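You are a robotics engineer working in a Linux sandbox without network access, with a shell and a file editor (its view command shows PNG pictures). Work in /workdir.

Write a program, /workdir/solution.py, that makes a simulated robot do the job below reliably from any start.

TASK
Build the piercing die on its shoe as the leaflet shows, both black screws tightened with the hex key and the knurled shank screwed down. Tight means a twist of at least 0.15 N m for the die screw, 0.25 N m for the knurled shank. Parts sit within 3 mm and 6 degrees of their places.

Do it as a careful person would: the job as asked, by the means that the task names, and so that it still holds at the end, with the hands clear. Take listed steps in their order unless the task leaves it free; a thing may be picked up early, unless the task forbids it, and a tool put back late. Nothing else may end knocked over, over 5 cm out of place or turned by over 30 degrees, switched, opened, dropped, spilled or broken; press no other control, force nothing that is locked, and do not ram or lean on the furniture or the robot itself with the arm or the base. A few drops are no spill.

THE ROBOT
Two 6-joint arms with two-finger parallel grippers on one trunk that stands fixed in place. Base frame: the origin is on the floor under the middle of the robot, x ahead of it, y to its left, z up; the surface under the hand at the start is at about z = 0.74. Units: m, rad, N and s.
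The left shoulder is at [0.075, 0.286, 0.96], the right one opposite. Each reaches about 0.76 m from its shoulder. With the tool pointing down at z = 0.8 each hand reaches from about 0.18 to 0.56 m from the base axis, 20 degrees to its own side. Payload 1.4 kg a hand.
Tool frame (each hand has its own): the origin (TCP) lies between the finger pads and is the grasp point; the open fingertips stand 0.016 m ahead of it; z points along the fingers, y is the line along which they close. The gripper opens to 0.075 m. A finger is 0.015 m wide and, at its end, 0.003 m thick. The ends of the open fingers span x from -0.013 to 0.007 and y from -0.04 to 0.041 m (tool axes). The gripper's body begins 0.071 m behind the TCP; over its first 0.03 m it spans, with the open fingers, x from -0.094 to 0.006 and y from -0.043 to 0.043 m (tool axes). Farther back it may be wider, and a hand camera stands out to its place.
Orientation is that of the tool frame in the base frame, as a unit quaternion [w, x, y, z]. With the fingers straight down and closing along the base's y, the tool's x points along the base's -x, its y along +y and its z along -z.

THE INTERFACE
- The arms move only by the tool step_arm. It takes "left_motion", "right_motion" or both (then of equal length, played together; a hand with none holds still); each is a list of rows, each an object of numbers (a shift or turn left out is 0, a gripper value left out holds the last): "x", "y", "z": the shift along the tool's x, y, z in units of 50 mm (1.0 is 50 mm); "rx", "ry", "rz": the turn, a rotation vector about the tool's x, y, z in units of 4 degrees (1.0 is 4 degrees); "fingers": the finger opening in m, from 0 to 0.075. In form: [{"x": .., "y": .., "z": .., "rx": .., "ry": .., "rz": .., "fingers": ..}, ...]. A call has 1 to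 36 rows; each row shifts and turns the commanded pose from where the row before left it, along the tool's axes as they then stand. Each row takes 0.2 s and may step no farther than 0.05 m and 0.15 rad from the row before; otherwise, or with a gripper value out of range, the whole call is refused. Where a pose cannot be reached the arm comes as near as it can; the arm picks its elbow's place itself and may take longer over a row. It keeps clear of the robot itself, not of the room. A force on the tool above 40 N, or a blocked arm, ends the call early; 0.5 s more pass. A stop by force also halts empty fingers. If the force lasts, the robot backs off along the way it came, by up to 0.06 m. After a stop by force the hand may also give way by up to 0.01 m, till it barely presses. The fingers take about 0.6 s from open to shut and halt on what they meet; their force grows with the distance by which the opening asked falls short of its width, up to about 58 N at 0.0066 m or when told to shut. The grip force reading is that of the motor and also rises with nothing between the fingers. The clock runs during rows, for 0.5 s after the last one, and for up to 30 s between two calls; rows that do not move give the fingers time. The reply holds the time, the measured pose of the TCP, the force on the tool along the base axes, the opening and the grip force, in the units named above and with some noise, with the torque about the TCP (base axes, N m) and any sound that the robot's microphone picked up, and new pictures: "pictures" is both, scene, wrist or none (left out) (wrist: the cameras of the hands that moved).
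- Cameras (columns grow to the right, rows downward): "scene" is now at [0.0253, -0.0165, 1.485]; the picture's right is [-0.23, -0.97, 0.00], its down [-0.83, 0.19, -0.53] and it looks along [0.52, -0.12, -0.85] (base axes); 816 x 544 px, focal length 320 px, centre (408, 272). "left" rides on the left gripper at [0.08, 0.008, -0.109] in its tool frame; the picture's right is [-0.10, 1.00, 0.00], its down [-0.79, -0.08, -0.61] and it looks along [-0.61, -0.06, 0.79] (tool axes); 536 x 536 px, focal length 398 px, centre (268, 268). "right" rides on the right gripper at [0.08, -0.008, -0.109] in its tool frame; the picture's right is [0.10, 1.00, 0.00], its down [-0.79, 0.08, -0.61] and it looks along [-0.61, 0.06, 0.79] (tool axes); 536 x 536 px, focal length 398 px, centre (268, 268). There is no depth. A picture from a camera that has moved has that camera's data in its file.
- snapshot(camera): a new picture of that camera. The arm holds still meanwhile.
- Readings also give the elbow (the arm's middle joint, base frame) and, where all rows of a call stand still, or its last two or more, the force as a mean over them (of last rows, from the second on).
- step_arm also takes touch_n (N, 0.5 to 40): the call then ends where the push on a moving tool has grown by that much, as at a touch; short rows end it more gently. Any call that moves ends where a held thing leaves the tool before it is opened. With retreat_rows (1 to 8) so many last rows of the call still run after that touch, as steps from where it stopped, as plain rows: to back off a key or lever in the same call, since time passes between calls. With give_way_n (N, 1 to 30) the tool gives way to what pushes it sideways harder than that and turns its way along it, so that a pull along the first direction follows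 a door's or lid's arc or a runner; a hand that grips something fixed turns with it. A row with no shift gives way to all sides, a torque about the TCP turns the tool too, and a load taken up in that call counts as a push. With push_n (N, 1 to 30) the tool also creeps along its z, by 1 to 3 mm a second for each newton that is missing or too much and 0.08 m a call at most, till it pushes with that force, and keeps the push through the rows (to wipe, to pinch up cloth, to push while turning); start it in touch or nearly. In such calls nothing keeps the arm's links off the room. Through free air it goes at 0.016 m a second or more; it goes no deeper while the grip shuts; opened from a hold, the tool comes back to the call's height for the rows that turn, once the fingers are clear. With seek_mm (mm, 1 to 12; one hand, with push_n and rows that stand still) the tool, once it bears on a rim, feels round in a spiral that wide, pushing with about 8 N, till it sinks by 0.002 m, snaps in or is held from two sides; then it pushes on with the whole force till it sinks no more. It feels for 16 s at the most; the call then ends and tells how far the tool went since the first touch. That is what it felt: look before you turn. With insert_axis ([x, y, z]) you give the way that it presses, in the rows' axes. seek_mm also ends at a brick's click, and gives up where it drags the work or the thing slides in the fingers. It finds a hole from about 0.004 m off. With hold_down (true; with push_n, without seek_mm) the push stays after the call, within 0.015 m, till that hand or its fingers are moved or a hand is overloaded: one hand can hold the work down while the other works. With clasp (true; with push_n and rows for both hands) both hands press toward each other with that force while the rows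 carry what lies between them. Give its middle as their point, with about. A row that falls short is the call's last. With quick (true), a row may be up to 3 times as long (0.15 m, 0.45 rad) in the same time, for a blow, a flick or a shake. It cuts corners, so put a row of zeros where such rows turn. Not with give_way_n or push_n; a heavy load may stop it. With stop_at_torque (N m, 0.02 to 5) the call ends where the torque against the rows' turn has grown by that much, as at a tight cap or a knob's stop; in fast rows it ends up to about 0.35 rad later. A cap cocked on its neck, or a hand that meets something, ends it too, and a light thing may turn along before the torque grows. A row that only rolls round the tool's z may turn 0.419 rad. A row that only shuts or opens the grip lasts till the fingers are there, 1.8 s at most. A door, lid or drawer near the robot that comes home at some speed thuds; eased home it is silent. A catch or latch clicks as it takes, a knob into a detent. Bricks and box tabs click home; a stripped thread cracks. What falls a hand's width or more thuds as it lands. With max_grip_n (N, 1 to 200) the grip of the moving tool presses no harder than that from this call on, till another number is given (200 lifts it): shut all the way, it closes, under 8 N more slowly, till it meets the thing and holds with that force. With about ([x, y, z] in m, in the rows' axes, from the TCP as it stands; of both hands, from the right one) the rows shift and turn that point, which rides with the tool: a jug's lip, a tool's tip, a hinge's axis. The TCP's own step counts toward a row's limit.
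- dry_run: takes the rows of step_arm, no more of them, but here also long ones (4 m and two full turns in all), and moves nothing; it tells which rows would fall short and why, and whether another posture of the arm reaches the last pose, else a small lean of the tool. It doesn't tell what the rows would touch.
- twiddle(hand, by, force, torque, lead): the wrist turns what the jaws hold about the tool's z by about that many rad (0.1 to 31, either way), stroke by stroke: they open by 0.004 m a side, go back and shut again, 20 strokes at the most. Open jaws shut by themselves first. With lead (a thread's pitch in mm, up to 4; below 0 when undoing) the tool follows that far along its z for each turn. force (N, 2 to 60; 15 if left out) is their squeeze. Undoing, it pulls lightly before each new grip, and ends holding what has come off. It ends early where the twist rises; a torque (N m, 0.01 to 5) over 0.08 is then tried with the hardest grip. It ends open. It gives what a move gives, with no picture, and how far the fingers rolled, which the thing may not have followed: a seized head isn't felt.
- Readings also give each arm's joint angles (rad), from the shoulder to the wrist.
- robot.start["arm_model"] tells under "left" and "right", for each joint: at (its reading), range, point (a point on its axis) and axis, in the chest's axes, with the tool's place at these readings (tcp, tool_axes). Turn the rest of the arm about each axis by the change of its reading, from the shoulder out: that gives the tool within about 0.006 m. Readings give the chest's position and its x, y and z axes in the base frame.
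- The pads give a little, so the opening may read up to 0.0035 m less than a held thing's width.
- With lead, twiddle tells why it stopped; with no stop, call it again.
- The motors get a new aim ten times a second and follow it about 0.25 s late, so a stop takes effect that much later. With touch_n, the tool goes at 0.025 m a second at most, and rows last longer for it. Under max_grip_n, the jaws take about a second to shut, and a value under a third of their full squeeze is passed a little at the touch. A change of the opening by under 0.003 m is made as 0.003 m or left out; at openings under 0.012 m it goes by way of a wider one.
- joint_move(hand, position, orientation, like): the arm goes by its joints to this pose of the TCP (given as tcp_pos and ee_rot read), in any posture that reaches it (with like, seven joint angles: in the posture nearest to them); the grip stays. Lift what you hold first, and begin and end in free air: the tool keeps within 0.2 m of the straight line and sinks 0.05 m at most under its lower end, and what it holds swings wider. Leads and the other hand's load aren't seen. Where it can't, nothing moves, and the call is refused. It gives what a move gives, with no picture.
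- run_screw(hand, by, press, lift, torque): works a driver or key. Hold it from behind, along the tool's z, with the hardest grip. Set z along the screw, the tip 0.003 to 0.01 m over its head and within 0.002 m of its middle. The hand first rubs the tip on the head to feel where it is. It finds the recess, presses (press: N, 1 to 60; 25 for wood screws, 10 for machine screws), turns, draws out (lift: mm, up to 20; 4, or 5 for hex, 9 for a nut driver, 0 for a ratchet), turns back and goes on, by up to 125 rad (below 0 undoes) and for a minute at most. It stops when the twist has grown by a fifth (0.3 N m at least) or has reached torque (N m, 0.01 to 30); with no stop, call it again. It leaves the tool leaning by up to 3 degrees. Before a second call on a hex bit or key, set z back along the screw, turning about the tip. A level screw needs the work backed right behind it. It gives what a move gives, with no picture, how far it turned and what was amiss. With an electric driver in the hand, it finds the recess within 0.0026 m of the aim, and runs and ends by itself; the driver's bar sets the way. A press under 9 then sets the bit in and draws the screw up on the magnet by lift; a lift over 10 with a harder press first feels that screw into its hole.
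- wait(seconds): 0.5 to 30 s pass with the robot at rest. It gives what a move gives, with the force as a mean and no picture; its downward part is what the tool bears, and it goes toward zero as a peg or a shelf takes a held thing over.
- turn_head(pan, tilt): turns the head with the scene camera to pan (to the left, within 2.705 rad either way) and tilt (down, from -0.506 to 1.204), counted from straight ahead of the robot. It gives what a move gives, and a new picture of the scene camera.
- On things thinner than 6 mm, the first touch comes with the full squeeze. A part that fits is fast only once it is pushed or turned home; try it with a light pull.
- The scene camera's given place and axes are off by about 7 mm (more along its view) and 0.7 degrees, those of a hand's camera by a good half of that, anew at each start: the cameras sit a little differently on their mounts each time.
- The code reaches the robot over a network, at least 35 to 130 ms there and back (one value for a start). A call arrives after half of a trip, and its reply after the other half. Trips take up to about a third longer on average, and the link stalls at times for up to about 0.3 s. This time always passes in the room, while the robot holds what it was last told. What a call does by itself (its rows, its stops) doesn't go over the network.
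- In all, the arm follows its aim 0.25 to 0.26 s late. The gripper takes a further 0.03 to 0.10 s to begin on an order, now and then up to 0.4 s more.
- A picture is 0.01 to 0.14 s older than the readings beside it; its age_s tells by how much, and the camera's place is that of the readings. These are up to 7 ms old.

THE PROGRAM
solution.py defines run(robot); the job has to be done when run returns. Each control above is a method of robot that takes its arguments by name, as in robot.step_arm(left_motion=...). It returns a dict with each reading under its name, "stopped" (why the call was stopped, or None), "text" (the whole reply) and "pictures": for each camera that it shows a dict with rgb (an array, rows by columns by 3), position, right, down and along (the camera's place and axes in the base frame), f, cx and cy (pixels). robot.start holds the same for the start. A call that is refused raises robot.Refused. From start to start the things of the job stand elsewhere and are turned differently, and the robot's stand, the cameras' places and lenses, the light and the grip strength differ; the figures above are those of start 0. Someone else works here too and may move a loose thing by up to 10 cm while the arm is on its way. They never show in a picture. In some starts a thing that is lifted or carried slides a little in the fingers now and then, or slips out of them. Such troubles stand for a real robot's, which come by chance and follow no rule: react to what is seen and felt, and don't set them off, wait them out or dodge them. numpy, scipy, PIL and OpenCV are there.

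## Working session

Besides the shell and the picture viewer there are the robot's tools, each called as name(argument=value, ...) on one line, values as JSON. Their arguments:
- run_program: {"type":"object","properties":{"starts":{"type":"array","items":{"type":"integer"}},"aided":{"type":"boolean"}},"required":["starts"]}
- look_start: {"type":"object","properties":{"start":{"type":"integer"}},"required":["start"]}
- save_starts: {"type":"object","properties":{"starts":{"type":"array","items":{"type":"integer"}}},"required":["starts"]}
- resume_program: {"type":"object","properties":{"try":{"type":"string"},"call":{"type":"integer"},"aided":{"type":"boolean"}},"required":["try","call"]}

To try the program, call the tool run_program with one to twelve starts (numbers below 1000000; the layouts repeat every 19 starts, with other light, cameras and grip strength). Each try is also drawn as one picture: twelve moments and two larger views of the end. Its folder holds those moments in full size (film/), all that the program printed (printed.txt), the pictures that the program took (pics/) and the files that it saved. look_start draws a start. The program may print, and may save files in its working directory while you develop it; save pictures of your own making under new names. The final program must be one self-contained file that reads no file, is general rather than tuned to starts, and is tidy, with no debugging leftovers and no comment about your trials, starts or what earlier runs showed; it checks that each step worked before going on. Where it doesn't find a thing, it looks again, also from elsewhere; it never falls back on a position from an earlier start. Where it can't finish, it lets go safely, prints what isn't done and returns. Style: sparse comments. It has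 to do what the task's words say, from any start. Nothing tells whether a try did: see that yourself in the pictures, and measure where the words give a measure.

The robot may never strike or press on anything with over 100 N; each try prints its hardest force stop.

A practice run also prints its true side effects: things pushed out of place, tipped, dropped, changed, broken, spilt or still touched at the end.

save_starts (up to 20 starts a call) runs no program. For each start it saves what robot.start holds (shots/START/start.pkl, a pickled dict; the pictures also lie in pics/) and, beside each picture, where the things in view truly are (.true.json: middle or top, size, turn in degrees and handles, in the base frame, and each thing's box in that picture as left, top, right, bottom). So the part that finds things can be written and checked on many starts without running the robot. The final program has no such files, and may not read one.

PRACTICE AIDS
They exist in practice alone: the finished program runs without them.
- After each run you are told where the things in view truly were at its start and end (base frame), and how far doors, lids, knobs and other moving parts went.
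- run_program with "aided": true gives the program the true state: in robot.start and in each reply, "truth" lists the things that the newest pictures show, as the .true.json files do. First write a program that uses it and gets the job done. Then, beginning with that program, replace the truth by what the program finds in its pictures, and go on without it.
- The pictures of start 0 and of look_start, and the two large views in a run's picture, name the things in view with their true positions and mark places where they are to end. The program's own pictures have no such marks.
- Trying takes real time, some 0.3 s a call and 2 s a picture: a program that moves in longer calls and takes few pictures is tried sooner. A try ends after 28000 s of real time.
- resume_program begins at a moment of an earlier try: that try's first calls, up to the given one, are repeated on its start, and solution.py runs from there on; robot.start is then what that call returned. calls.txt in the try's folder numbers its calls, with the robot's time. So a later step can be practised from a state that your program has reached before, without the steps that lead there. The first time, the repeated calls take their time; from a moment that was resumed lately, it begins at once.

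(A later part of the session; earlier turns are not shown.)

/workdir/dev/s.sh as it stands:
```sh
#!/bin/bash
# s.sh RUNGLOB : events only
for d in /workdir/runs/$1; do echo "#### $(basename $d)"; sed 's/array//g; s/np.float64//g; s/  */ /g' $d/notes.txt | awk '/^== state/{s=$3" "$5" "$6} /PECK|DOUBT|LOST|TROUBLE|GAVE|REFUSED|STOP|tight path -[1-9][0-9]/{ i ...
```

```bash
cd /workdir; dev/s.sh '053*' 60 500 | cut -c1-700
```

```text
#### 053_start0
[323 a button]+
[1092  ]+++++
#### 053_start11
[410 a screw] DOUBT;
[1174  ]+
[1458 a bush]+++++++++++ DOUBT;* TROUBLE bush does not sit right; DOUBT;* TROUBLE bush does not sit right;++ DOUBT;* TROUBLE bush does not sit right; DOUBT;* TROUBLE bush does not sit right;
#### 053_start12
[1310 a spring]  STOP right stopped in row 5 (right hand): held thing left t; LOST spring slipped out of the fingers;
[1396 a plate] LOST plate is not where it was;
[1504 a bush] TROUBLE bush lies otherwise than it seemed;  STOP right stopped in row 15 (right hand): force on the too;  STOP right stopped in row 1 (right hand): force on the tool;  STOP right stopped in row 3 (right hand): force on the tool;  STOP right stopped in row 2 (right hand): force on the tool;  STOP right stopped in row 2 (right hand): force on the tool;  STOP right stopped in row 2 (right hand): force on the tool;  STOP right stopped in row 3 (right hand): force on the tool;  STOP ri
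[1875 the shank] DOUBT;* LOST shank is not in its place; TROUBLE shank lies otherwise than it seemed;  STOP right stopped in row 28 (right hand): force on the too; TROUBLE shank lies otherwise than it seemed; TROUBLE shank lies otherwise than it seemed; TROUBLE shank lies otherwise than it seemed; LOST shank did not come between the fingers; TROUBLE shank lies otherwise than it seemed;  STOP right stopped in row 5 (right hand): force on the tool; LOST shank is not where it was;  STOP right stopp
#### 053_start17
[480  ] TROUBLE a screw does not get tight;
[983  ] TROUBLE a screw does not get tight;+
[1511  ] TROUBLE a screw does not get tight;
[2033  ] TROUBLE a screw does not get tight; GAVE UP screws do not get tight;
#### 053_start2
#### 053_start6
[368 a screw]+
[469  ] TROUBLE a screw does not get tight;
[1637  ]+++++++++++++++
#### 053_start7
[486  ] TROUBLE a screw does not get tight;++++++++++++++++++ LOST key is not where it was;+ LOST key is not in its stand; GAVE UP no key is within reach;
#### 053_start8
[1025  ]++++
[1472 a shank]  STOP left stopped in row 15 (left hand): held thing left th; LOST shank slipped out of the fingers;
```

```bash
cd /workdir; cat src/m8b_screw.py src/m9_build.py src/m9_main.py
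```

```text
# ---------------------------------------------------------------- turning screws

PITCH = 1.25
KEY_PINCH = (-7, 0, -1)


def turned_by(pose, degrees):
    """An upright part's pose after a clockwise turn."""
    return pose @ rot_z(-rad(degrees))


class Stroke:
    """The longest of some clockwise turns that a hand can make with its hold on an upright part."""

    def __init__(self, body, thing, pose, arm, hold, opening, lengths):
        self.arm, self.hold, self.length, self.cost = arm, hold, 0, np.inf
        tools = np.array([turned_by(pose, a) @ hold.pose for a in range(0, 360, 6)])
        ease = np.minimum(arm.margin(tools), arm.margin(shift(z=20) @ tools))
        cloud, obstacles = body.cloud(arm, opening, hold.width), Obstacles(body.others(thing))
        for i in np.nonzero(ease > 0.05)[0]:
            ease[i] = min(ease[i], body.gap(cloud, tools[i], obstacles) / 40)
        for length in lengths:
            worst = np.min([np.roll(ease, -k) for k in range(length // 6 + 1)], 0)
            if worst.max() > 0.05:
                self.length, self.start = length, turned_by(pose, 6 * worst.argmax())
                self.cost = 0.12 / min(worst.max(), 0.6) + 600 / length
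                break


class Screwer(Handler):
    """Tightens the screws with the key, and the shank by hand."""

    def wind(self, arm, tool, axis, length, torque):
        """Turns a tool pose clockwise about an upright axis. Returns whether the twist reached a torque."""
        path = [about(axis, -rad(a)) @ tool for a in range(6, length + 1, 6)]
        log = []  #dbg
        if self.follow(arm, path, 29, stop_at_torque=0.4):
            for angle in np.arange(wrap(-yaw_of(arm.pose @ inverse(tool)) - 1) + 1.09, rad(length + 3), 0.07):
                stopped = self.follow(arm, [about(axis, -angle) @ tool], 29)
                log.append(round(float(arm.torque[2]), 2))  #dbg
                if stopped or arm.torque[2] > torque:
                    break
        tight = arm.torque[2] > torque
        note('   wound', np.degrees(-yaw_of(arm.pose @ inverse(tool))), 'Tz', arm.torque[2], log[:12], 'F', arm.force, 'off', apply(arm.pose @ inverse(tool), axis) - axis)  #dbg
        self.follow(arm, [about(axis, rad(3 + 3 * tight)) @ arm.pose])
        return tight

    def swing_back(self, arm, tool, axis):
        angle = wrap(yaw_of(tool @ inverse(arm.pose)) - 2) + 2
        self.follow(arm, [about(axis, a) @ tool for a in np.linspace(-angle, 0, 16)])
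        self.anchor(arm)

    def key_plan(self, screws):
        """The stance at the stand, and a stroke for each screw."""
        best, obstacles = (np.inf,), Obstacles(self.others(self.key))
        for arm, tilt in product(self.arms, range(-16, 73, 8)):
            hold = Hold(shift(z=109) @ pointing(0, rad(tilt)) @ shift(*np.negative(KEY_PINCH)), KEY_PINCH, 18, 0)
            stances = []
            for end, skew in product((0, 180), (0, -6, 6, -12, 12, -17, 17, -22, 22)):
                seat = Seat(turned_by(self.home.pose, end + skew), [self.stand], 25)
                tool = seat.pose @ hold.pose
                margin = min(arm.margin(tool), arm.margin(shift(z=35) @ tool))
                if margin > 0.02 and self.gap(self.cloud(arm, 75), tool, obstacles) > 5:
                    cost = 0.12 / min(margin, 0.6) + (skew / 15) ** 2 + (tilt / 30) ** 2
                    stances.append(Stance(seat, arm, hold, tool, 35, 0, 40 + abs(skew), cost))
            if stances:
                stance = min(stances, key=lambda s: s.cost)
                strokes = [Stroke(self, self.key, shift(*s.pose[:2, 3], 48), arm, hold, 18, (126, 66)) for s in screws]
                best = min(best, (stance.cost + sum(s.cost for s in strokes), stance, strokes), key=lambda way: way[0])
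        if not np.isfinite(best[0]):
            raise Trouble('the key is out of reach')
        note('key plan', best[0], best[1].arm.name, 'tilt', np.degrees(np.arccos(-best[1].hold.pose[2, 2])), best[1].opening - 40, [s.length for s in best[2]])  #dbg
        return best[1:]

    def way_back(self, stance):
        """A stance at the stand with more room for the arm, from which the key is turned to the given one."""
        arm, axis = stance.arm, stance.seat.entry
        cloud, obstacles = self.cloud(arm, 30), Obstacles(self.others(self.key))

        def ease(angle):
            tools = [about(axis, a) @ stance.tool for a in np.linspace(0, angle, 5)]
            return min(0.3, arm.margin(shift(z=35) @ tools[-1]), *(self.gap(cloud, T, obstacles) / 25 for T in tools))

        angle = max(rad([0, -10, 10, -20, 20, -30, 30, -40, 40]), key=ease)
        note('  way back', np.degrees(angle), ease(0), ease(angle))  #dbg
        back = Stance(stance.seat, arm, stance.hold, about(axis, angle) @ stance.tool, 35, 0, stance.opening, 0)
        back.turn, back.astray = -angle, stance.astray
        return back

    def steady_error(self, arm, head, length, vantages, seat):
        """The share of the hand's error that does not turn with the key, from its tip as seen at both ends of a stroke."""
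        tool, seen = arm.pose, []
        self.track(self.observe(arm, vantages, seat))
        self.follow(arm, [about(head, a) @ tool for a in np.linspace(0, -rad(length), 16)])
        for _ in range(2):
            self.track(self.observe(arm, vantages, seat))
            seen.append((arm.pose[:3, :3], (self.key.pose - arm.pose)[:3, 3] + arm.astray))
            self.swing_back(arm, tool, head)
        (A, a), (B, b) = seen
        turn = B @ A.T
        return np.r_[np.linalg.solve((np.eye(3) - turn)[:2, :2], (b - turn @ a)[:2]), arm.astray[2]].clip(-4, 4)

    def tighten(self, screw, stroke):
        """Sets the key into a screw and turns it, stroke by stroke."""
        arm, upright = stroke.arm, frame(stroke.start[:3, :3], 0)
        seat = Seat(screw.pose, [t for t in self.things if t.firm and t.kind in ('block', 'button')], 50)
        head = apply(screw.pose, UP * screw.shape.height)
        self.use(arm)
        self.travel(arm, shift(*head + 10 * UP) @ upright @ inverse(self.grip))
        swept = [turned_by(stroke.start, a) @ stroke.hold.pose for a in np.linspace(0, stroke.length, 7)]
        vantages = self.vantages(arm, head + np.outer((1, 15, 50), UP), swept)
        steady, tight = self.steady_error(arm, head, stroke.length, vantages, seat), False
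        note('  steady', steady)  #dbg
        for _ in range(4000 // stroke.length):
            views = self.observe(arm, vantages, seat)
            self.track(views)
            arm.astray = steady
            grip = inverse(arm.pose) @ self.key.pose
            fit = Fit(views, screw, screw.pose, sliding(screw, screw.pose, 0.3, 0.001, 1),
                      self.others(screw) + [self.key], (4, 3, 2, 2))
            if fit.share > 0.4:
                screw.pose = fit.pose
            head, tip = apply(screw.pose, UP * screw.shape.height), grip[:3, 3]
            note('  head', head, fit.share, fit.count, self.near(screw), self.near(self.key))  #dbg
            goal = shift(*head) @ upright @ inverse(grip)
            tool = shift(z=-4) @ self.descend(arm, goal, tip, np.outer((7, 4.5, 2.5), UP), 0.8)
            self.follow(arm, [tool], 3)
            note('   in', apply(arm.pose, tip) - apply(goal, tip), arm.force)  #dbg
            was_tight, tight = tight, self.wind(arm, tool, apply(tool, tip), stroke.length, 0.45)
            self.slide(arm, shift(z=14) @ arm.pose, 7)
            if tight and (was_tight or head[2] < 50.2):
                return
            self.swing_back(arm, shift(z=14) @ tool, head)
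        raise Trouble('a screw does not get tight')

    def screw_down(self, shank, seat):
        """Turns the standing shank by its knurled rim till it is tight in its seat."""
        strokes = [Stroke(self, shank, shift(z=3) @ seat.pose, arm, hold, 58, range(168, 40, -18))
                   for arm, hold in product(self.arms, holds('shank'))
                   if hold.width == 44 and hold.pinch[2] in (8, 11) and hold.pose[2, 2] < -0.3]
        stroke = min(strokes, key=lambda s: s.cost + s.hold.cost + 3 * s.hold.pose[2, 2])
        if not stroke.length:
            raise Trouble('the shank is out of reach')
        arm, axis, tool = stroke.arm, seat.entry, shift(z=-3) @ stroke.start @ stroke.hold.pose
        note('stroke', arm.name, stroke.length, stroke.cost, stroke.hold.pinch, 'tilt', np.degrees(np.arccos(-stroke.hold.pose[2, 2])))  #dbg
        self.use(arm)
        self.travel(arm, shift(z=55) @ tool, 58)
        height, tight = shank.pose[2, 3] - seat.pose[2, 3], False
        for count in range(2400 // stroke.length):
            goal = shift(z=max(height - count * PITCH * stroke.length / 360, 0.5)) @ tool
            self.slide(arm, goal)
            self.stay(arm, 1, fingers=0)
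            note('  grip', arm.width, apply(arm.pose @ inverse(goal), axis) - axis, self.near(shank))  #dbg
            gripped = arm.width > 40
            tight = gripped and self.wind(arm, shift(z=-2) @ goal, axis, stroke.length, 0.55)
            self.stay(arm, 1, fingers=58)
            if tight or not gripped:
                break
            self.swing_back(arm, goal, axis)
        self.slide(arm, shift(z=55) @ arm.pose)
        shank.pose, shank.seat = seat.pose, seat
        self.inspect(shank, self.observe(arm, self.vantages(arm, seat.entry + np.outer((6, 14), UP), [arm.pose]), seat))
        if not tight:
            raise Trouble('the shank does not get tight')


# ---------------------------------------------------------------- the job

# The leaflet's steps: part, its places on the shoe, height of its foot there, height of the mouth that it meets,
# how early it may be let go, and the parts by which it is aimed.
STEPS = (('pin', PINS, 5, 25, (0, 3, 6), ('shoe',)),
         ('block', ((0, 0),), 25, 40, (0, 3), ('shoe', 'pin')),
         ('button', PUNCHES, 25, 41, (0, 3, 6), ('block',)),
         ('screw', SCREWS, 24.5, 41, (0, 3, 6), ('block', 'button')),
         ('pillar', PILLARS, 5.5, 25, (0,), ('shoe', 'block')),
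         ('spring', PILLARS, 25, 116, (0, 8, 16), ('pillar',)),
         ('plate', ((0, 0),), 75, 116, (0,), ('shoe', 'pillar')),
         ('bush', PILLARS, 75, 116, (0, 3, 6), ('pillar',)),
         ('punch', PUNCHES, 56, 93, (0, 4, 8), ('plate',)),
         ('shank', ((0, 0),), 92.5, 103, (0,), ('plate', 'punch')))


class Builder(Screwer):
    """Works through the leaflet."""

    def __init__(self, robot):
        super().__init__(robot)
        self.jobs = [('find the parts', 'prepare', ())]
        for step in STEPS:
            self.jobs += [(f'fit a {step[0]}', 'fit', (step, place)) for place in step[1]]
            if step[0] == 'screw':
                self.jobs += [('tighten the screws', 'tighten_screws', ()), ('put the key back', 'stow_key', ())]
        self.jobs.append(('screw the shank down', 'tighten_shank', ()))
        self.tight, self.origin = [], None

    def parts(self, kind, firm):
        return [t for t in self.things if t.kind == kind and t.firm == firm]

    def seat(self, step, place):
        kind, _, foot, mouth, _, hosts = step
        pose = self.shoe.pose @ shift(*place, foot)
        if kind in ('punch', 'shank'):
            plate = self.parts('plate', True)[0].pose
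            pose = flat(*plate[:2, 3], yaw_of(plate)) @ shift(*place, foot)
        hosts = [t for t in self.things if t.firm and t.kind in hosts]
        if kind in ('spring', 'bush'):
            hosts = [min(hosts, key=lambda t: norm((t.middle - pose[:3, 3])[:2]))]
        return Seat(pose, hosts, mouth)

    def put_back(self):
        """Returns a held part to where it was taken, or else to a free place."""
        if self.held and not self.origin.skew:
            with suppress(Trouble):
                self.set_down(self.origin)
        if self.held:
            self.lay_down(self.origin.part)

    def attempt(self, action, *arguments):
        """Tries an action; after a mishap the hands are emptied and what was lost is looked for."""
        try:
            try:
                action(*arguments)
                return True
            except Trouble:
                note('TROUBLE', sys.exc_info()[1])  #dbg
                self.put_back()
        except Lost as lost:
            note('LOST', lost)  #dbg
            self.find_again(lost.thing)
        return False

    def carry(self, thing, source, target):
        note(thing.kind, 'plan', source.arm.name, source.cost, target.cost, 'tilt', round(np.degrees(np.arctan2(source.hold.pose[0, 2], -source.hold.pose[2, 2]))), source.hold.pose[:3, 3], 'drop', target.drop, thing.middle, 'to', target.seat.pose[:3, 3])  #dbg
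        self.origin = source
        self.pick(thing, source)
        self.set_down(target)

    def put_aside(self, thing, keep_out=()):
        """Moves a part to a place from which it is easily fitted. Returns whether there was a way."""
        _, places, foot, mouth, drops, _ = next(step for step in STEPS if step[0] == thing.kind)
        fixed = [t for t in self.things if t.firm and t.kind != thing.kind]
        site = Site(self, thing, Seat(self.shoe.pose @ shift(*places[0], foot), (), mouth), drops, fixed)
        _, source, target = self.route(thing, site, False, keep_out)
        if source:
            self.attempt(self.carry, thing, source, target)
        return bool(source)

    def make_room(self, thing):
        """Puts aside what keeps the hands from a part. Returns whether there was such a thing to move."""
        blocker, keep_out = self.in_the_way(thing)
        if blocker: note('make room', thing.kind, blocker.kind)  #dbg
        return bool(blocker) and self.put_aside(blocker, keep_out)

    def bring(self, kind, seat, drops):
        """Brings a loose part of a kind to a seat, and returns it."""
        for _ in range(10):
            if not self.parts(kind, False):
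                self.search(self.shoe.middle, np.inf, 0)
            others = [t for t in self.things if t.firm or not (t.seat and t.seat.hosts == seat.hosts and t.kind == kind)]
            site = Site(self, Thing(kind, seat.pose), seat, drops, others)
            ways = [(*self.route(thing, site), thing) for thing in self.parts(kind, False)]
            if not ways:
                raise Trouble(f'no {kind} is to be seen')
            _, source, target, thing = min(ways, key=lambda way: (way[3] in others, way[0]))
            if (not source or source.cost > 6) and self.make_room(thing):
                continue
            if not source:
                raise Trouble(f'no {kind} is within reach')
            if not self.attempt(self.carry, thing, source, target):
                for hold in holds(kind):
                    hold.cost += 1.5 * (hold.width == source.hold.width and norm((hold.pose - source.hold.pose)[:3, :3]) < 0.3)
            elif target.seat is seat:
                return thing
        raise Trouble(f'the {kind} could not be brought to its place')

    def fit(self, step, place):
        self.bring(step[0], self.seat(step, place), step[4]).firm = True

    def use_key(self):
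        screws = [screw for screw in self.parts('screw', True) if screw not in self.tight]
        stance, strokes = self.key_plan(screws)
        self.pick(self.key, stance)
        self.origin = self.way_back(stance)
        for screw, stroke in zip(screws, strokes):
            save(self)  #dbg
            self.tighten(screw, stroke)
            self.tight.append(screw)
        save(self)  #dbg
        self.set_down(self.origin)

    def tighten_screws(self):
        for _ in range(4):
            self.stow_key()
            self.attempt(self.use_key)
            if len(self.tight) == 2:
                return
        raise Trouble('the screws do not get tight')

    def stow_key(self):
        if not self.key or norm(self.key.middle - self.home.middle) > 20:
            self.bring('key', Seat(self.home.pose, [self.stand], 25), (0,))

    def tighten_shank(self):
        step, place = STEPS[-1], (0, 0)
        for _ in range(3):
            if not self.parts('shank', True):
                self.fit(step, place)
            seat = self.seat(step, place)
            seat.pose = shift(z=-5.2) @ seat.pose
            if self.attempt(self.screw_down, self.parts('shank', True)[0], seat):
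                return
        raise Trouble('the shank does not get tight')

    def fetch_early(self):
        """Brings forward the parts that the die would cut off."""
        for step in STEPS[5:]:
            for thing in self.parts(step[0], False):
                if thing in self.things and self.cut_off(thing):
                    self.make_room(thing)
                    if thing in self.things:
                        self.put_aside(thing)

    def prepare(self):
        self.find_fixtures()
        gather(self, self.reply)  #dbg
        self.calibrate()
        self.map_bench()
        self.take_stock()
        finish(self); save(self)  #dbg
        self.fetch_early()

    def build(self):
        while self.jobs:
            if self.calls: save(self, self.jobs[0][0])  #dbg
            _, method, arguments = self.jobs[0]
            getattr(self, method)(*arguments)
            self.jobs.pop(0)

    def withdraw(self):
        """Lays down what a hand still holds, and takes both hands away."""
        self.put_back()
        for arm in sorted(self.arms, key=lambda arm: -arm.pose[2, 3]):
            self.park(arm)


def run(robot):
    builder = Builder(robot)
    for stage in (builder.build, builder.withdraw):
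        try:
            stage()
        except (Trouble, Lost, robot.Refused) as trouble:
            print(f'Stopped: {trouble}.')
    print('Not done: ' + '; '.join(job[0] for job in builder.jobs) + '.' if builder.jobs else 'The die is built.')
```

```bash
cd /workdir; cat src/m8_hands.py
```

```text
# ---------------------------------------------------------------- watching one hand with the other

class Watcher(Planner):
    """Measures a part against its hosts with both hand cameras."""

    def vantages(self, arm, points, swept):
        """Poses of the other hand, clear of this one's poses, that give some points a second line of sight."""
        observer = self.partner(arm)
        neighbour = np.vstack([arm.skeleton(T) for T in swept])
        obstacles, screen = Obstacles(self.others()), Obstacles([*self.others(), whole_hand(arm)])
        everything = Obstacles([*self.others(), *(Thing(self.held.kind, T @ self.grip) for T in swept if self.held)])
        clutter = Obstacles([t for t in self.others() if not t.firm])
        cloud, middle, poses = self.cloud(observer, 75), points.mean(0), []
        for _ in range(3000):
            T = self.aim(observer, middle, *self.random.uniform((190, -100, 5, -25), (600, 100, 60, 25)), row=150)
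            if (observer.margin(T) > 0.05 and not screen.hidden(points, (T @ observer.eye)[:3, 3]).any()
                    and self.gap(cloud, T, everything) > 20 and apart(observer.skeleton(T), neighbour) > 45):
                poses.append(T)
                if len(poses) == 100:
                    break
        own = arm.pose @ arm.eye
        rays = np.array([own, *(T @ observer.eye for T in poses)])[:, :3, 3] - middle
        sights = unit(rays) / norm(rays, axis=1)[:, None] * np.sqrt(np.clip(4 * unit(rays)[:, 2:], 0.1, 1))
        sights *= [[1 - 0.9 * clutter.hidden(ring(*middle, 14, 8)[0], middle + ray).mean()] for ray in rays]
        worth = abs(np.cross(sights[:, None], sights)[..., 2])
        local = apply(inverse(own), points)
        sees = (abs(local[:, :2] / local[:, 2:]) < 0.6).all() and not obstacles.hidden(points, own[:3, 3]).any()
        worth[0] *= 2 * (sees and unit(rays[0])[2] > 0.27)
        worth[:, 0] = 0
        while worth.max() > 0:
            pair = [i for i in np.unravel_index(worth.argmax(), worth.shape) if i]
            route = [observer.pose] + [poses[i - 1] for i in pair]
            barred = [i for i, A, B in zip(pair, route, route[1:]) if not self.path(observer, A, B, 75, 0)]
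            if not barred:
                note('  vantages', len(poses), [(round(norm(rays[i])), round(np.degrees(np.arctan2(*rays[i, 1::-1]))), round(np.degrees(np.arcsin(unit(rays[i])[2])))) for i in pair], 'barred', (worth.sum(1) + worth.sum(0) == 0).sum())  #dbg
                return route[1:]
            worth[barred[0]] = worth[:, barred[0]] = 0
        note('  NO vantages')  #dbg
        return []

    def observe(self, arm, vantages, seat):
        """Views of both hands, set right by a seat's hosts. The vantages are visited back and forth."""
        observer, hand = self.partner(arm), whole_hand(arm)
        views = [self.look(arm)]
        for T in vantages:
            if norm(observer.pose[:3, 3] - T[:3, 3]) < 10 or self.approach(observer, T):
                views.append(self.look(observer))
                views[-1].screens = [hand]
        vantages.reverse()
        if self.held:
            self.held.pose = arm.pose @ self.grip
        return self.by_hosts(views, seat)

    def by_hosts(self, views, seat):
        group = Group(seat.hosts, seat.entry)
        for view in views:
            fit = Fit([view], group, group.pose, loose(2, 0.005), self.things, (7, 4, 2, 2))
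            view.play = (2 if view is views[0] else 3.5) * np.eye(3)
            if fit.share > 0.45 and fit.count > 20:
                view.pose = group.pose @ inverse(fit.pose) @ view.pose
                view.play = np.linalg.cholesky(fit.covariance[:3, :3] + 0.1 * np.eye(3))
            elif fit.count > 20: shot(self, view, 'nohost', *seat.hosts)  #dbg
            note('   host', view.arm.name, fit.share, fit.count, untwist(inverse(group.pose) @ fit.pose) * [1, 1, 1, 57, 57, 57], norm(view.play, axis=1))  #dbg
        return views

    def fit_in_hand(self, views, tool, grip):
        slip = adjoint(inverse(grip) @ shift(z=8)) @ np.diag([1.5, 0.5, 1.5, 0.006, 0.025, 0.006])
        return wide_fit(views, self.held, tool @ grip, self.doubt * slip, self.others(), self.random)

    def track(self, views):
        """Sets right how the held thing sits in the fingers, and where the hand is. The first view is its own.

        Returns the share of its outline that was found.
        """
        arm, thing = self.holder, self.held
        tool = views[0].pose @ inverse(arm.eye)
        fit = self.fit_in_hand(views, tool, self.grip)
        before = arm.pose @ self.grip  #dbg
        if fit.share > 0.4:
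            self.grip, self.doubt = inverse(tool) @ fit.poses[0], 0.6
            arm.astray = arm.astray + fit.pose[:3, 3] - (arm.pose @ self.grip)[:3, 3]
        thing.pose = arm.pose @ self.grip
        note('   track', len(views), fit.share, fit.count, fit.pose[:3, 3] - before[:3, 3], 'slip', fit.moved * [1.5, .5, 1.5, .34, 1.43, .34], 'arm', arm.astray, np.sqrt(fit.covariance.diagonal()[:3]) if fit.share else '')  #dbg
        for view, T in zip(views, fit.poses): shot(self, view, 'track', Thing(thing.kind, T))  #dbg
        return fit.share


# ---------------------------------------------------------------- handling parts

# Where a part is tried when it lands on the rim of its hole.
PECKS = [(r * np.cos(a), r * np.sin(a)) for r, count in ((0, 2), (1.8, 6), (3.6, 10))
         for a in np.arange(count) * 2 * np.pi / count + r]


class Handler(Watcher):
    """Picks parts up and sets them down."""

    def descend(self, arm, goal, point, offsets, tolerance=5.0):
        """Steps down through offsets from a pose, steering a point of the tool back over its place.

        Returns the pose that has to be asked for to get there.
        """
        trim = np.zeros(3)
        for _ in range(3):
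            for offset in offsets:
                self.slide(arm, shift(*trim + offset) @ goal, 10)
                miss = apply(goal, point) + offset - apply(arm.pose, point)
                if miss[2] < -5.5 and arm.force[2] > 6:
                    note('   blocked', miss, offset, arm.force)  #dbg
                    raise Trouble(f'the {arm.name} hand lands on something')
                trim += 0.7 * np.clip(miss, -4, 4)
            note('   miss', miss)  #dbg
            if norm(miss[:2]) < tolerance:
                break
        if norm(miss) > 10:
            raise Trouble(f'the {arm.name} hand does not get to its place')
        return shift(*trim) @ goal

    def way_down(self, thing, stance, goal):
        """Offsets for the way down to a grip; they give way to what leaves a finger little room."""
        cloud, across = self.cloud(stance.arm, stance.opening), unit(goal[:3, 1] * (1, 1, 0))
        points, walls, part = apply(goal, cloud[:, :3]), Obstacles(self.others(thing)), Obstacles([thing])

        def room(offset):
            return min(4.5, (walls.distance(points + offset, 60) - cloud[:, 3]).min(), part.distance(points + offset).min() + 1.5)

        offsets = [max((y * across + z * UP for y in (0, -1, 1, -2, 2, -3, 3, -4, 4)), key=room)
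                   for z in (min(stance.rise, 20), 10, 4, 0)]
        if min(map(room, offsets)) < -2.5:
            raise Trouble(f'the {thing.kind} lies too close to something')
        return offsets

    def press_down(self, arm, goal, point, step=6.0):
        """Lowers the tool to a pose, or till it bears on something. Returns how far a point of it is short."""
        level, free = apply(goal, point)[2], min(arm.force[2], 3)
        height = short = apply(arm.pose, point)[2] - level
        while True:
            height = max(min(short - step, height - 2), -1)
            stopped = self.follow(arm, [shift(z=height) @ goal], 3)
            short = apply(arm.pose, point)[2] - level
            if stopped or height == -1 or short - height > step * (0.7 if arm.force[2] > free + 4 else 1.6):
                note('   down', short, height, apply(arm.pose, point)[:2] - apply(goal, point)[:2], 'F', arm.force, free)  #dbg
                return short

    def spot(self, thing, view):
        """Finds a part anew near where it was."""
        others = self.others(thing)
        evidence = [Evidence(view, self.bench, [t for t in self.fixed() if t is not thing])]
        guess = Guess(thing.kind, thing.pose, evidence, others).search(8, rad(16)).or_reversed()
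        if guess.quality < 0.8:
            rival = Guess(thing.kind, thing.pose, evidence, others).search(24, rad(40))
            guess = rival if rival.quality > max(guess.quality + 0.3, 0.7) else guess
        pose = guess.thing.pose
        fit = Fit([view], thing, pose, sliding(thing, pose, 1.5, 0.05, 0.5), others, (4, 3, 2, 2))
        if guess.quality < 0.5:
            rival = wide_fit([view], thing, thing.pose, sliding(thing, thing.pose, 2, 0.05, 0.5), others, self.random)
            fit = max(fit, rival, key=lambda fit: fit.share)
        note('  spot', thing.kind, 'q', guess.quality, guess.cover, 'share', fit.share, fit.count, guess.thing.middle - thing.middle, fit.moved if fit.share else '')  #dbg
        shot(self, view, 'spot', Thing(thing.kind, fit.pose if fit.share > 0.4 else pose))  #dbg
        if guess.quality < 0.25 and fit.share <= 0.4:
            raise Lost(thing, 'is not where it was')
        thing.pose = fit.pose if fit.share > 0.4 else pose

    def sight(self, thing, view):
        """Sets a hand right by its view of a part whose place is known. Returns whether that was seen."""
        others, view.play = self.others(thing), 2 * np.eye(3)
        lean = 0.02 * (thing.kind == 'key') * np.eye(6)[:, 3:5]
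        fit = wide_fit([view], thing, thing.pose, np.c_[sliding(thing, thing.pose, 0.5, 0.03), lean], others, self.random)
        note('  sight', thing.kind, fit.share, fit.count, fit.pose[:3, 3] - fit.poses[0][:3, 3])  #dbg
        shot(self, view, 'spot', Thing(thing.kind, fit.poses[0]))  #dbg
        if fit.share > 0.4:
            view.arm.astray = view.arm.astray + thing.pose[:3, 3] - fit.poses[0][:3, 3]
        return fit.share > 0.3

    def look_down(self, arm, thing, near):
        """A steep view of a part, from a place near a pose."""
        obstacles, screen, cloud = Obstacles(self.others()), Obstacles(self.others(thing)), self.cloud(arm, 75)
        points, best = apply(thing.pose, thing.shape.skin[::5]), (np.inf, None)
        for _ in range(600):
            T = self.aim(arm, thing.middle, *self.random.uniform((190, -70, -10, -15), (400, 70, 45, 15)))
            eye = (T @ arm.eye)[:3, 3]
            cost = (norm(eye - thing.middle) / 60 + 20 * max(0.75 - unit(eye - thing.middle)[2], 0)
                    + norm(untwist(inverse(near) @ T)[3:]))
            if cost < best[0] and arm.margin(T) > 0.05 and self.gap(cloud, T, obstacles) > 20:
                best = min(best, (cost + 8 * screen.hidden(points, eye).mean(), T), key=lambda choice: choice[0])
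        if best[1] is not None:
            self.approach(arm, best[1])
        return self.look(arm)

    def pick(self, thing, stance):
        arm, hold = stance.arm, stance.hold
        variant, hover = inverse(thing.pose) @ stance.part, shift(z=stance.rise) @ stance.tool
        eye, pinch = (hover @ arm.eye)[:3, 3], apply(stance.tool, hold.pinch)
        around = pinch + np.vstack([np.eye(3)[:2], -np.eye(3)[:2]]) * 10
        poor = unit(eye - pinch)[2] < 0.5 or Obstacles(self.others(thing)).hidden(around, eye).sum() > 1
        stowed = self.stand in stance.seat.hosts
        self.use(arm)
        if poor and not stowed:
            self.spot(thing, self.look_down(arm, thing, hover))
        clouds = {w: self.cloud(arm, w) for w in np.minimum(stance.opening + np.array((10, 20)), 75)}
        roomy = [w for w, cloud in clouds.items()
                 if min(self.gap(cloud, hover, Obstacles(self.others())), self.berth(arm, cloud, hover)) > 5]
        self.travel(arm, hover, max(roomy, default=stance.opening))
        (self.sight if poor or stowed else self.spot)(thing, self.look(arm))
        thing.pose = thing.pose @ variant
        stance.astray = (arm.astray + (stance.part - thing.pose)[:3, 3]).clip(-4, 4)
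        goal = thing.pose @ hold.askew(stance.skew)
        if norm(goal[:3, :3] - stance.tool[:3, :3]) > 0.7 or norm((goal - stance.tool)[:3, 3]) > 13 or arm.margin(goal) < -0.03:
            raise Trouble(f'the {thing.kind} lies otherwise than it seemed')
        offsets = self.way_down(thing, stance, goal)
        if np.any(np.array(offsets)[:, :2]): note('  aside', norm(np.array(offsets)[:, :2], axis=1))  #dbg
        self.slide(arm, shift(*offsets[0][:2], stance.rise) @ goal, fingers=stance.opening)
        self.descend(arm, goal, (0, 0, 10), offsets)
        self.stay(arm, 1, fingers=0)
        note('  grip', arm.width, hold.width, untwist(inverse(goal) @ arm.pose) * [1, 1, 1, 57, 57, 57])  #dbg
        if not -3.6 < arm.width - hold.width < 1:
            self.let_go(arm, stance)
            raise Lost(thing, 'did not come between the fingers')
        slip = untwist(inverse(arm.pose) @ goal) * (1, 0, 1, 0, 1, 0)
        self.holder, self.held, self.clamp = arm, thing, arm.width
        self.grip, self.doubt = twist(slip) @ inverse(hold.pose), 1.0
        self.slide(arm, shift(z=max(stance.rise, 35)) @ goal, 8)
        if stance.skew:
            view = self.look(arm)
            grips = [twist(slip) @ inverse(hold.askew(angle)) for angle in np.linspace(0, stance.skew, 4)]
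            shares = [self.fit_in_hand([view], arm.pose, grip).share for grip in grips]
            note('  skew', stance.skew, np.array(shares))  #dbg
            if max(shares) > shares[0] + 0.1:
                self.grip = grips[np.argmax(shares)]
                raise Trouble(f'the {thing.kind} sits askew in the fingers')

    def let_go(self, arm, stance):
        if self.held:
            self.send(arm, [shift(z=1) @ arm.reading])
            self.held.pose = arm.pose @ self.grip
        self.holder = self.held = None
        self.stay(arm, 1, fingers=stance.opening)
        self.slide(arm, shift(z=stance.rise) @ arm.pose)

    def insert(self, stance):
        """Puts the held part into or onto its hosts. Returns the vantages from which that was watched."""
        arm, seat = stance.arm, stance.seat
        hover = shift(z=stance.rise) @ stance.part @ inverse(self.grip)
        self.travel(arm, hover)
        arm.astray, jams = stance.astray, 0
        vantages = self.vantages(arm, seat.entry + np.outer((4, 12), UP), [hover, stance.tool])
        for attempt, (x, y) in enumerate(PECKS):
            if attempt in (0, 1, 8, 15) and self.track(self.observe(arm, vantages, seat)) < 0.33 and attempt > 1:
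                break
            foot, goal = self.grip[:3, 3], shift(x, y) @ stance.part @ inverse(self.grip)
            goal = self.descend(arm, goal, foot, np.outer(seat.depth + np.array((9, 5, 2.5)), UP), 1.2)
            short = self.push_in(stance, goal, vantages)
            jams += short < seat.depth
            if short < 6 or jams == 3:
                return vantages
            note('  PECK', x, y, short)  #dbg
            self.slide(arm, shift(z=seat.depth + 10) @ goal)
        raise Trouble(f'the {self.held.kind} does not go in')

    def push_in(self, stance, goal, vantages):
        """Lowers the held part, and looks where the feel leaves a doubt. Returns how far it stuck short, or inf."""
        arm, seat, grip, astray = stance.arm, stance.seat, self.grip, stance.arm.astray
        short = stance.drop + self.press_down(arm, shift(z=stance.drop) @ goal, grip[:3, 3])
        if short > seat.depth - 2:
            return np.inf
        if short < min(stance.drop + 3, seat.depth - 10) and self.held.kind != 'shank':
            return 0
        self.track(self.observe(arm, vantages, seat))
        foot = self.held.pose[:3, 3] - seat.entry
        note('  foot', foot)  #dbg
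        if foot[2] > -4 or norm(foot[:2]) > (1.8 if self.held.kind == 'shank' else 3 if foot[2] > -7 else 7):
            self.grip, arm.astray = grip, astray
            return np.inf
        if foot[2] < stance.drop + 4 - seat.depth or self.held.kind == 'shank':
            return 0
        return self.press_down(arm, shift(z=stance.drop) @ stance.part @ inverse(self.grip), self.grip[:3, 3], 9)

    def set_down(self, stance):
        """Brings the held part to a seat and lets go."""
        thing, arm, seat = self.held, stance.arm, stance.seat
        self.use(arm)
        if seat.hosts:
            vantages = self.insert(stance)
        else:
            self.travel(arm, shift(z=stance.rise) @ stance.part @ inverse(self.grip))
            self.track([self.look(arm)])
            foot = self.grip[:3, 3]
            self.press_down(arm, self.descend(arm, stance.part @ inverse(self.grip), foot, np.outer((9, 4), UP)), foot)
        if stance.turn:
            self.follow(arm, [about(seat.entry, a) @ arm.pose for a in np.linspace(0, stance.turn, 8)], 15)
        self.let_go(arm, stance)
        thing.pose, thing.seat = seat.pose, seat
        if self.stand in seat.hosts:
            thing.pose = about(seat.entry, stance.turn) @ stance.part
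            if not self.sight(thing, self.look_down(arm, thing, arm.pose)):
                raise Lost(thing, 'is not in its stand')
        elif seat.hosts:
            self.inspect(thing, self.observe(arm, vantages, seat))

    def lay_down(self, rest):
        """Sets the held part on a free place, the same way up as in a pose in which it rested."""
        arm, thing, hold = self.holder, self.held, Hold(inverse(self.grip), (0, 0, 0), self.clamp, 0)
        rest = shift(*-rest[:2, 3], -apply(rest, thing.shape.vertices)[:, 2].min()) @ rest
        opening, obstacles = min(self.clamp + 15, 75), Obstacles(self.others())
        cloud = self.cloud(arm, opening)

        def ease(tool):
            margin = min(arm.margin(tool), arm.margin(shift(z=40) @ tool), 0.3)
            if margin < 0:
                return margin
            gap = (obstacles.distance(apply(tool, cloud[:, :3]), 80) - cloud[:, 3]).min()
            return min(margin, gap / 40, self.berth(arm, cloud, tool) / 60)

        tool = max((flat(x, y, rad(yaw)) @ rest @ hold.pose for x, y in self.free_places(thing, 12) for yaw in range(0, 360, 15)), key=ease)
        note('  lay down', tool[:3, 3], ease(tool))  #dbg
        if ease(tool) < 0:
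            raise Trouble(f'there is no place for the {thing.kind}')
        self.set_down(Stance(Seat(tool @ self.grip), arm, hold, tool, 40, 0, opening, 0))

    def inspect(self, thing, views):
        """Checks that a part that was let go sits in its seat. A bad verdict needs a second look."""
        seat, play = thing.seat, 0.5 if thing.shape.round else 2
        poses = [shift(z=z) @ seat.pose for z in (0, *np.arange(5, seat.depth + 3, 4))]
        for second in (False, True):
            if second:
                top = ring(*thing.pose[:2, 3], thing.pose[2, 3] + thing.shape.height + 2, 5, 6)[0]
                views = self.by_hosts(self.sweep(top, 3), seat) or views
            fits = [Fit(views, thing, T, sliding(thing, T, play, 0.02, 1.5), self.others(thing), (4, 3, 2, 2)) for T in poses]
            best = max(fits, key=lambda fit: fit.share + 0.12 * (fit is fits[0]))
            off = best.pose[:3, 3] - seat.pose[:3, 3]
            note('  inspect', thing.kind, best.share, best.count, off, np.degrees(wrap(yaw_of(best.pose) - yaw_of(seat.pose))), [round(float(f.share), 2) for f in fits][:6], self.near(Thing(thing.kind, seat.pose)))  #dbg
            for view, T in zip(views, best.poses): shot(self, view, 'seat', Thing(thing.kind, T))  #dbg
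            gone = best.share < 0.35 and fits[0].count > 30
            thing.pose = best.pose if not gone and (off[2] > 3.5 or not thing.shape.round) else seat.pose
            if not gone and off[2] < 3.5 and norm(off[:2]) < 3:
                return
            note('DOUBT')  #dbg
        if gone:
            raise Lost(thing, 'is not in its place')
        raise Trouble(f'the {thing.kind} does not sit right')
```

```bash
cd /workdir; cat src/m5_body.py
```

```text
# ---------------------------------------------------------------- motion

TRUNK = Obstacles([Thing('trunk', np.eye(4))])


def hand_cloud(side):
    """Spheres (x, y, z, radius) that cover one finger, and the rest of the hand."""
    finger = []
    for z in (16, 12, 8, 4, 0, -5, -10, -16, -23, -30, -38, -46, -55):
        low, thick = (np.interp(-z, -FINGER[:, 0], FINGER[:, i]) for i in (1, 2))
        for t in np.linspace(0, 1, 4 if z > -12 else 6):
            finger += [(7 + t * (low - 7), y, z, 0) for y in (0, thick * (1 - 0.4 * t))]
    hand = [(x, y, -70, 14) for x in np.linspace(-81, -6, 5) for y in np.linspace(-33, 33, 5)]
    hand += [(-44, 0, z, 33) for z in range(-105, -200, -22)] + [(-44, 0, z, 44) for z in (-175, -225)]
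    hand += [(x, 8 * side, -114, 9) for x in range(0, 80, 15)] + [(88, 8 * side, -114, 17)]
    finger, hand = np.array(finger), np.array(hand, float)
    for spheres in (finger, hand):
        spheres[:, 3] += 0.025 * norm(spheres[:, :3] - (0, 0, 10), axis=1)
    return finger, hand


def apart(a, b):
    """The gap between two sets of spheres."""
    return (norm(a[:, None, :3] - b[:, :3], axis=2) - a[:, None, 3] - b[:, 3]).min()


def line(A, B, step=12.0):
    change = untwist(inverse(A) @ B)
    count = int(max(norm(change[:3]), 150 * norm(change[3:])) / step) + 1
    return [A @ twist(change * i / count) for i in range(1, count + 1)]


class Body:
    """Moves the arms to true poses, clear of the known things, and takes pictures."""

    def __init__(self, robot):
        self.robot = robot
        self.arms = [Arm(name, robot.start) for name in ('left', 'right')]
        self.clouds = {arm: hand_cloud(arm.side) for arm in self.arms}
        self.things = [Thing('trunk', np.eye(4))]
        self.headroom = 150.0
        self.random = np.random.default_rng(0)
        self.holder, self.held, self.grip, self.clamp, self.doubt = None, None, np.eye(4), 0.0, 1.0
        self.calls = 0  #dbg

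    def tr(self, *names): return [(t['name'][-5:], np.array(t['centre']) * 1e3 - BENCH, t['yaw'], t['tilt']) for t in getattr(self, 'truth', []) if any(n in t['name'] for n in names)]  #dbg
    def near(self, t): return min([(np.array(x['centre']) * 1e3 - BENCH - t.middle, x['yaw'], x['tilt']) for x in getattr(self, 'truth', []) if KIND.get(x['name']) == t.kind], key=lambda x: norm(x[0]), default='')  #dbg
    def others(self, *things):
        return [t for t in self.things if t not in things and t is not self.held]

    def partner(self, arm):
        return self.arms[arm is self.arms[0]]

    def cloud(self, arm, *openings):
        finger, hand = self.clouds[arm]
        fingers = np.vstack([finger + (0, opening / 2, 0, 0) for opening in openings])
        return np.vstack([fingers, fingers * (1, -1, 1, 1), hand])

    def gap(self, cloud, T, obstacles, horizon=30.0):
        points = apply(T, cloud[:, :3])
        free = np.minimum(obstacles.distance(points, horizon + 50), points[:, 2] - self.headroom)
        return min((free - cloud[:, 3]).min(), horizon)

    def berth(self, arm, cloud, T):
        """How far a hand may still go toward the trunk, be it truly or by the readings."""
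        def gap(pose):
            return (TRUNK.distance(apply(pose, cloud[:, :3]), 99) - cloud[:, 3]).min()

        true = gap(T) - 7
        return true if true > 33 else min(true, gap(arm.chain(arm.joints_for(T))[6]))

    def raised(self, arm, T, z, inward=0):
        """The pose lifted to z, and drawn toward the shoulder or pushed out as far as the reach asks."""
        outward = unit((T[:3, 3] - arm.base) * (1, 1, 0))
        for radial in (0, -10, 10, -20, 20, -35, 35, -50, 50, -75, 75, -100, 100, -140, 140):
            pose = shift(*outward * (radial - inward) + UP * max(z - T[2, 3], 0)) @ T
            if arm.margin(pose) > 0:
                return pose
        return T

    def travel(self, arm, goal, fingers=None):
        arm.astray = np.zeros(3)
        for _ in range(3):
            path = self.path(arm, arm.pose, goal, fingers or arm.width)
            if not path:
                raise Trouble(f'the {arm.name} hand has no clear path')
            if not self.follow(arm, *path, fingers=fingers):
                return self.anchor(arm)
            self.slide(arm, self.raised(arm, arm.pose, arm.pose[2, 3] + 15, 15))
        raise Trouble(f'the {arm.name} arm is blocked')

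    def anchor(self, arm):
        """Names the commanded pose outright where the sum of the rows has strayed from it."""
        lag = untwist(inverse(arm.command) @ arm.reading)
        if norm(lag[:3]) > 2.5 or norm(lag[3:]) > 0.017:
            x, y, z, w = Rotation.from_matrix(arm.command[:3, :3]).as_quat().tolist()
            try:
                self.take(self.robot.joint_move(hand=arm.name, position=((arm.command[:3, 3] + BENCH) / 1000).tolist(),
                                                orientation=[w, x, y, z], like=list(self.reply[arm.name + '_joint angles'])))
                if norm(lag[:3]) > 5 or norm((arm.command - arm.reading)[:3, 3]) > 4: note('  lag', arm.name, lag[:3], untwist(inverse(arm.command) @ arm.reading)[:3], self.reply['stopped'])  #dbg
            except self.robot.Refused:
                note('  REFUSED', arm.name, lag[:3], sys.exc_info()[1])  #dbg
                if norm(lag[:3]) > 8:
                    arm.command = arm.reading

    def path(self, arm, start, goal, opening, detours=200):
        """The lowest clear path between two poses and the speeds along it, or None."""
        cloud, other = self.cloud(arm, opening), self.partner(arm)
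        if arm is self.holder:
            cloud = np.vstack([cloud, np.insert(apply(self.grip, self.held.shape.skin), 3, 0, 1)])
        load = [Thing(self.held.kind, other.pose @ self.grip)] if self.holder is other else []
        obstacles, neighbour = Obstacles(self.others() + load), other.skeleton(other.pose)

        def room(T):
            return min(self.gap(cloud, T, obstacles, 45), self.berth(arm, cloud, T), apart(arm.skeleton(T), neighbour) / 2)

        def better(best, a, b):
            score, path, gaps = 0, [], []
            for T in map(arm.nearest, line(start, a) + arm.arc(a, b) + line(b, goal)):
                path.append(T)
                gaps.append(room(T))
                wanted = min(18, *(gap - 1 + 0.3 * norm(T[:2, 3] - p[:2]) for p, gap in ends))
                score = min(score, (gaps[-1] - wanted) / 4 + min(gaps[-1], 3) - min(wanted, 3))
                if score < best[0]:
                    return best
            return score, path, gaps, [a, b]

        ends, best = [(T[:3, 3], room(T)) for T in (start, goal)], (-np.inf,)
        for inward, z in product((0, 80, 160), (0, 60, 90, 120, 150, 180, 220, 260, 310)):
            if best[0] < 0 and not 0 < z < min(start[2, 3], goal[2, 3]):
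                best = better(best, *(self.raised(arm, T, z, inward) for T in (start, goal)))
        for i in range(detours):
            if best[0] < -1.5:
                vias, step = best[3][:], self.random.normal(0, (50, 50, 50, 0.15, 0.15, 0.15)) * self.random.uniform(0.3, 2)
                vias[i % 2] = arm.nearest(shift(*step[:3]) @ vias[i % 2] @ twist(step * (0, 0, 0, 1, 1, 1)))
                best = better(best, *vias)
        score, path, gaps, _ = best
        if score < -1.5 and detours: note('  tight path', score, arm.name, start[:3, 3], goal[:3, 3], min(gaps))  #dbg
        if min(gaps) > min(0, ends[0][1], gaps[-1]) - 3 and gaps[-1] > -3:
            return path, np.clip(np.array(gaps) * 1.1, 12, 45)

    def take(self, reply):
        for arm in self.arms:
            arm.read(reply)
        self.reply = reply
        self.calls += 1  #dbg
        if reply.get('truth'): self.truth = reply['truth']  #dbg
        return reply

    def send(self, arm, commands, fingers=None, **options):
        """Plays commanded poses, one a row. Returns whether it was stopped."""
        for first in range(0, len(commands), 36):
            rows = []
            for T in commands[first:first + 36]:
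                step = untwist(inverse(arm.command) @ T) / np.r_[[50] * 3, [rad(4)] * 3]
                rows.append(dict(zip(('x', 'y', 'z', 'rx', 'ry', 'rz'), step.tolist())))
                arm.command = T
            if fingers is not None:
                arm.opening = float(np.clip(fingers, 0, 75))
                rows[0]['fingers'] = arm.opening / 1000
            reply = self.take(self.robot.step_arm(**{arm.name + '_motion': rows}, **options))
            stopped = bool(reply['stopped']) or any('out of reach' in key for key in reply)
            if stopped:
                note('  STOP', arm.name, reply['stopped'], [(k, reply[k]) for k in reply if 'reach' in k], arm.force, arm.width)  #dbg
                arm.command = arm.reading
                self.take(self.robot.wait(seconds=0.5))
            if arm is self.holder and arm.width < self.clamp - 3:
                self.held.pose = arm.pose @ self.grip
                lost, self.holder, self.held = self.held, None, None
                raise Lost(lost, 'slipped out of the fingers')
            if stopped:
                return True
        return False

    def follow(self, arm, path, speed=45.0, **options):
        """Goes through true poses at speed mm a row."""
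        corners = [arm.command] + [arm.chain(arm.joints_for(T))[6] for T in path]
        steps = [untwist(inverse(A) @ B) for A, B in zip(corners, corners[1:])]
        rows = np.cumsum(np.r_[0, np.array([max(norm(s[:3]), 330 * norm(s[3:]), 1e-6) for s in steps]) / speed])
        count = int(rows[-1]) + 1
        commands = []
        for at in np.interp(np.arange(1, count + 1) / count * rows[-1], rows, range(len(corners))):
            i = min(int(at), len(steps) - 1)
            commands.append(corners[i] @ twist(steps[i] * (at - i)))
        return self.send(arm, commands, **options)

    def slide(self, arm, goal, speed=12.0, **options):
        return self.follow(arm, line(arm.pose, goal)[1:-1] + [goal], speed, **options)

    def stay(self, arm, rows=1, **options):
        return self.send(arm, [arm.command] * rows, **options)

    def look(self, arm):
        """A picture, taken once the arm has come to rest."""
        for _ in range(6):
            before = arm.q
            self.stay(arm)
            if abs(arm.q - before).max() < 0.004:
                break
        if _ > 1: note('  settle', _, arm.force, arm.torque)  #dbg
        reply = self.robot.snapshot(camera=arm.name)
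        self.calls += 1; gather(self, reply)  #dbg
        view = View(reply['pictures'][arm.name], arm)
        view.carries = self.held if arm is self.holder else None
        return view

    def park(self, arm):
        self.travel(arm, arm.around(75 * arm.side, 270, 260))

    def use(self, arm):
        """Gets the other arm out of the way."""
        other = self.partner(arm)
        if other is not self.holder and other.q[0] * other.side < rad(70):
            self.park(other)

    def approach(self, arm, goal):
        """Takes an empty hand to a pose if there is a clear path."""
        try:
            self.travel(arm, goal, fingers=75)
        except Trouble:
            return False
        return True

    def visit(self, arm, goal):
        self.use(arm)
        return self.approach(arm, goal)

    def aim(self, arm, point, distance, turn, tilt, lean=0.0, row=130):
        """Tool pose from which the camera sees the point above the fingertips; angles in degrees."""
        heading = np.arctan2(*(point - arm.base)[1::-1])
        T = pointing(heading + rad(turn), rad(tilt)) @ rot_x(rad(lean))
        target = apply(T @ arm.eye, distance * unit(np.array([0, row - 268, 398.0])))
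        return shift(*point - target) @ T
```

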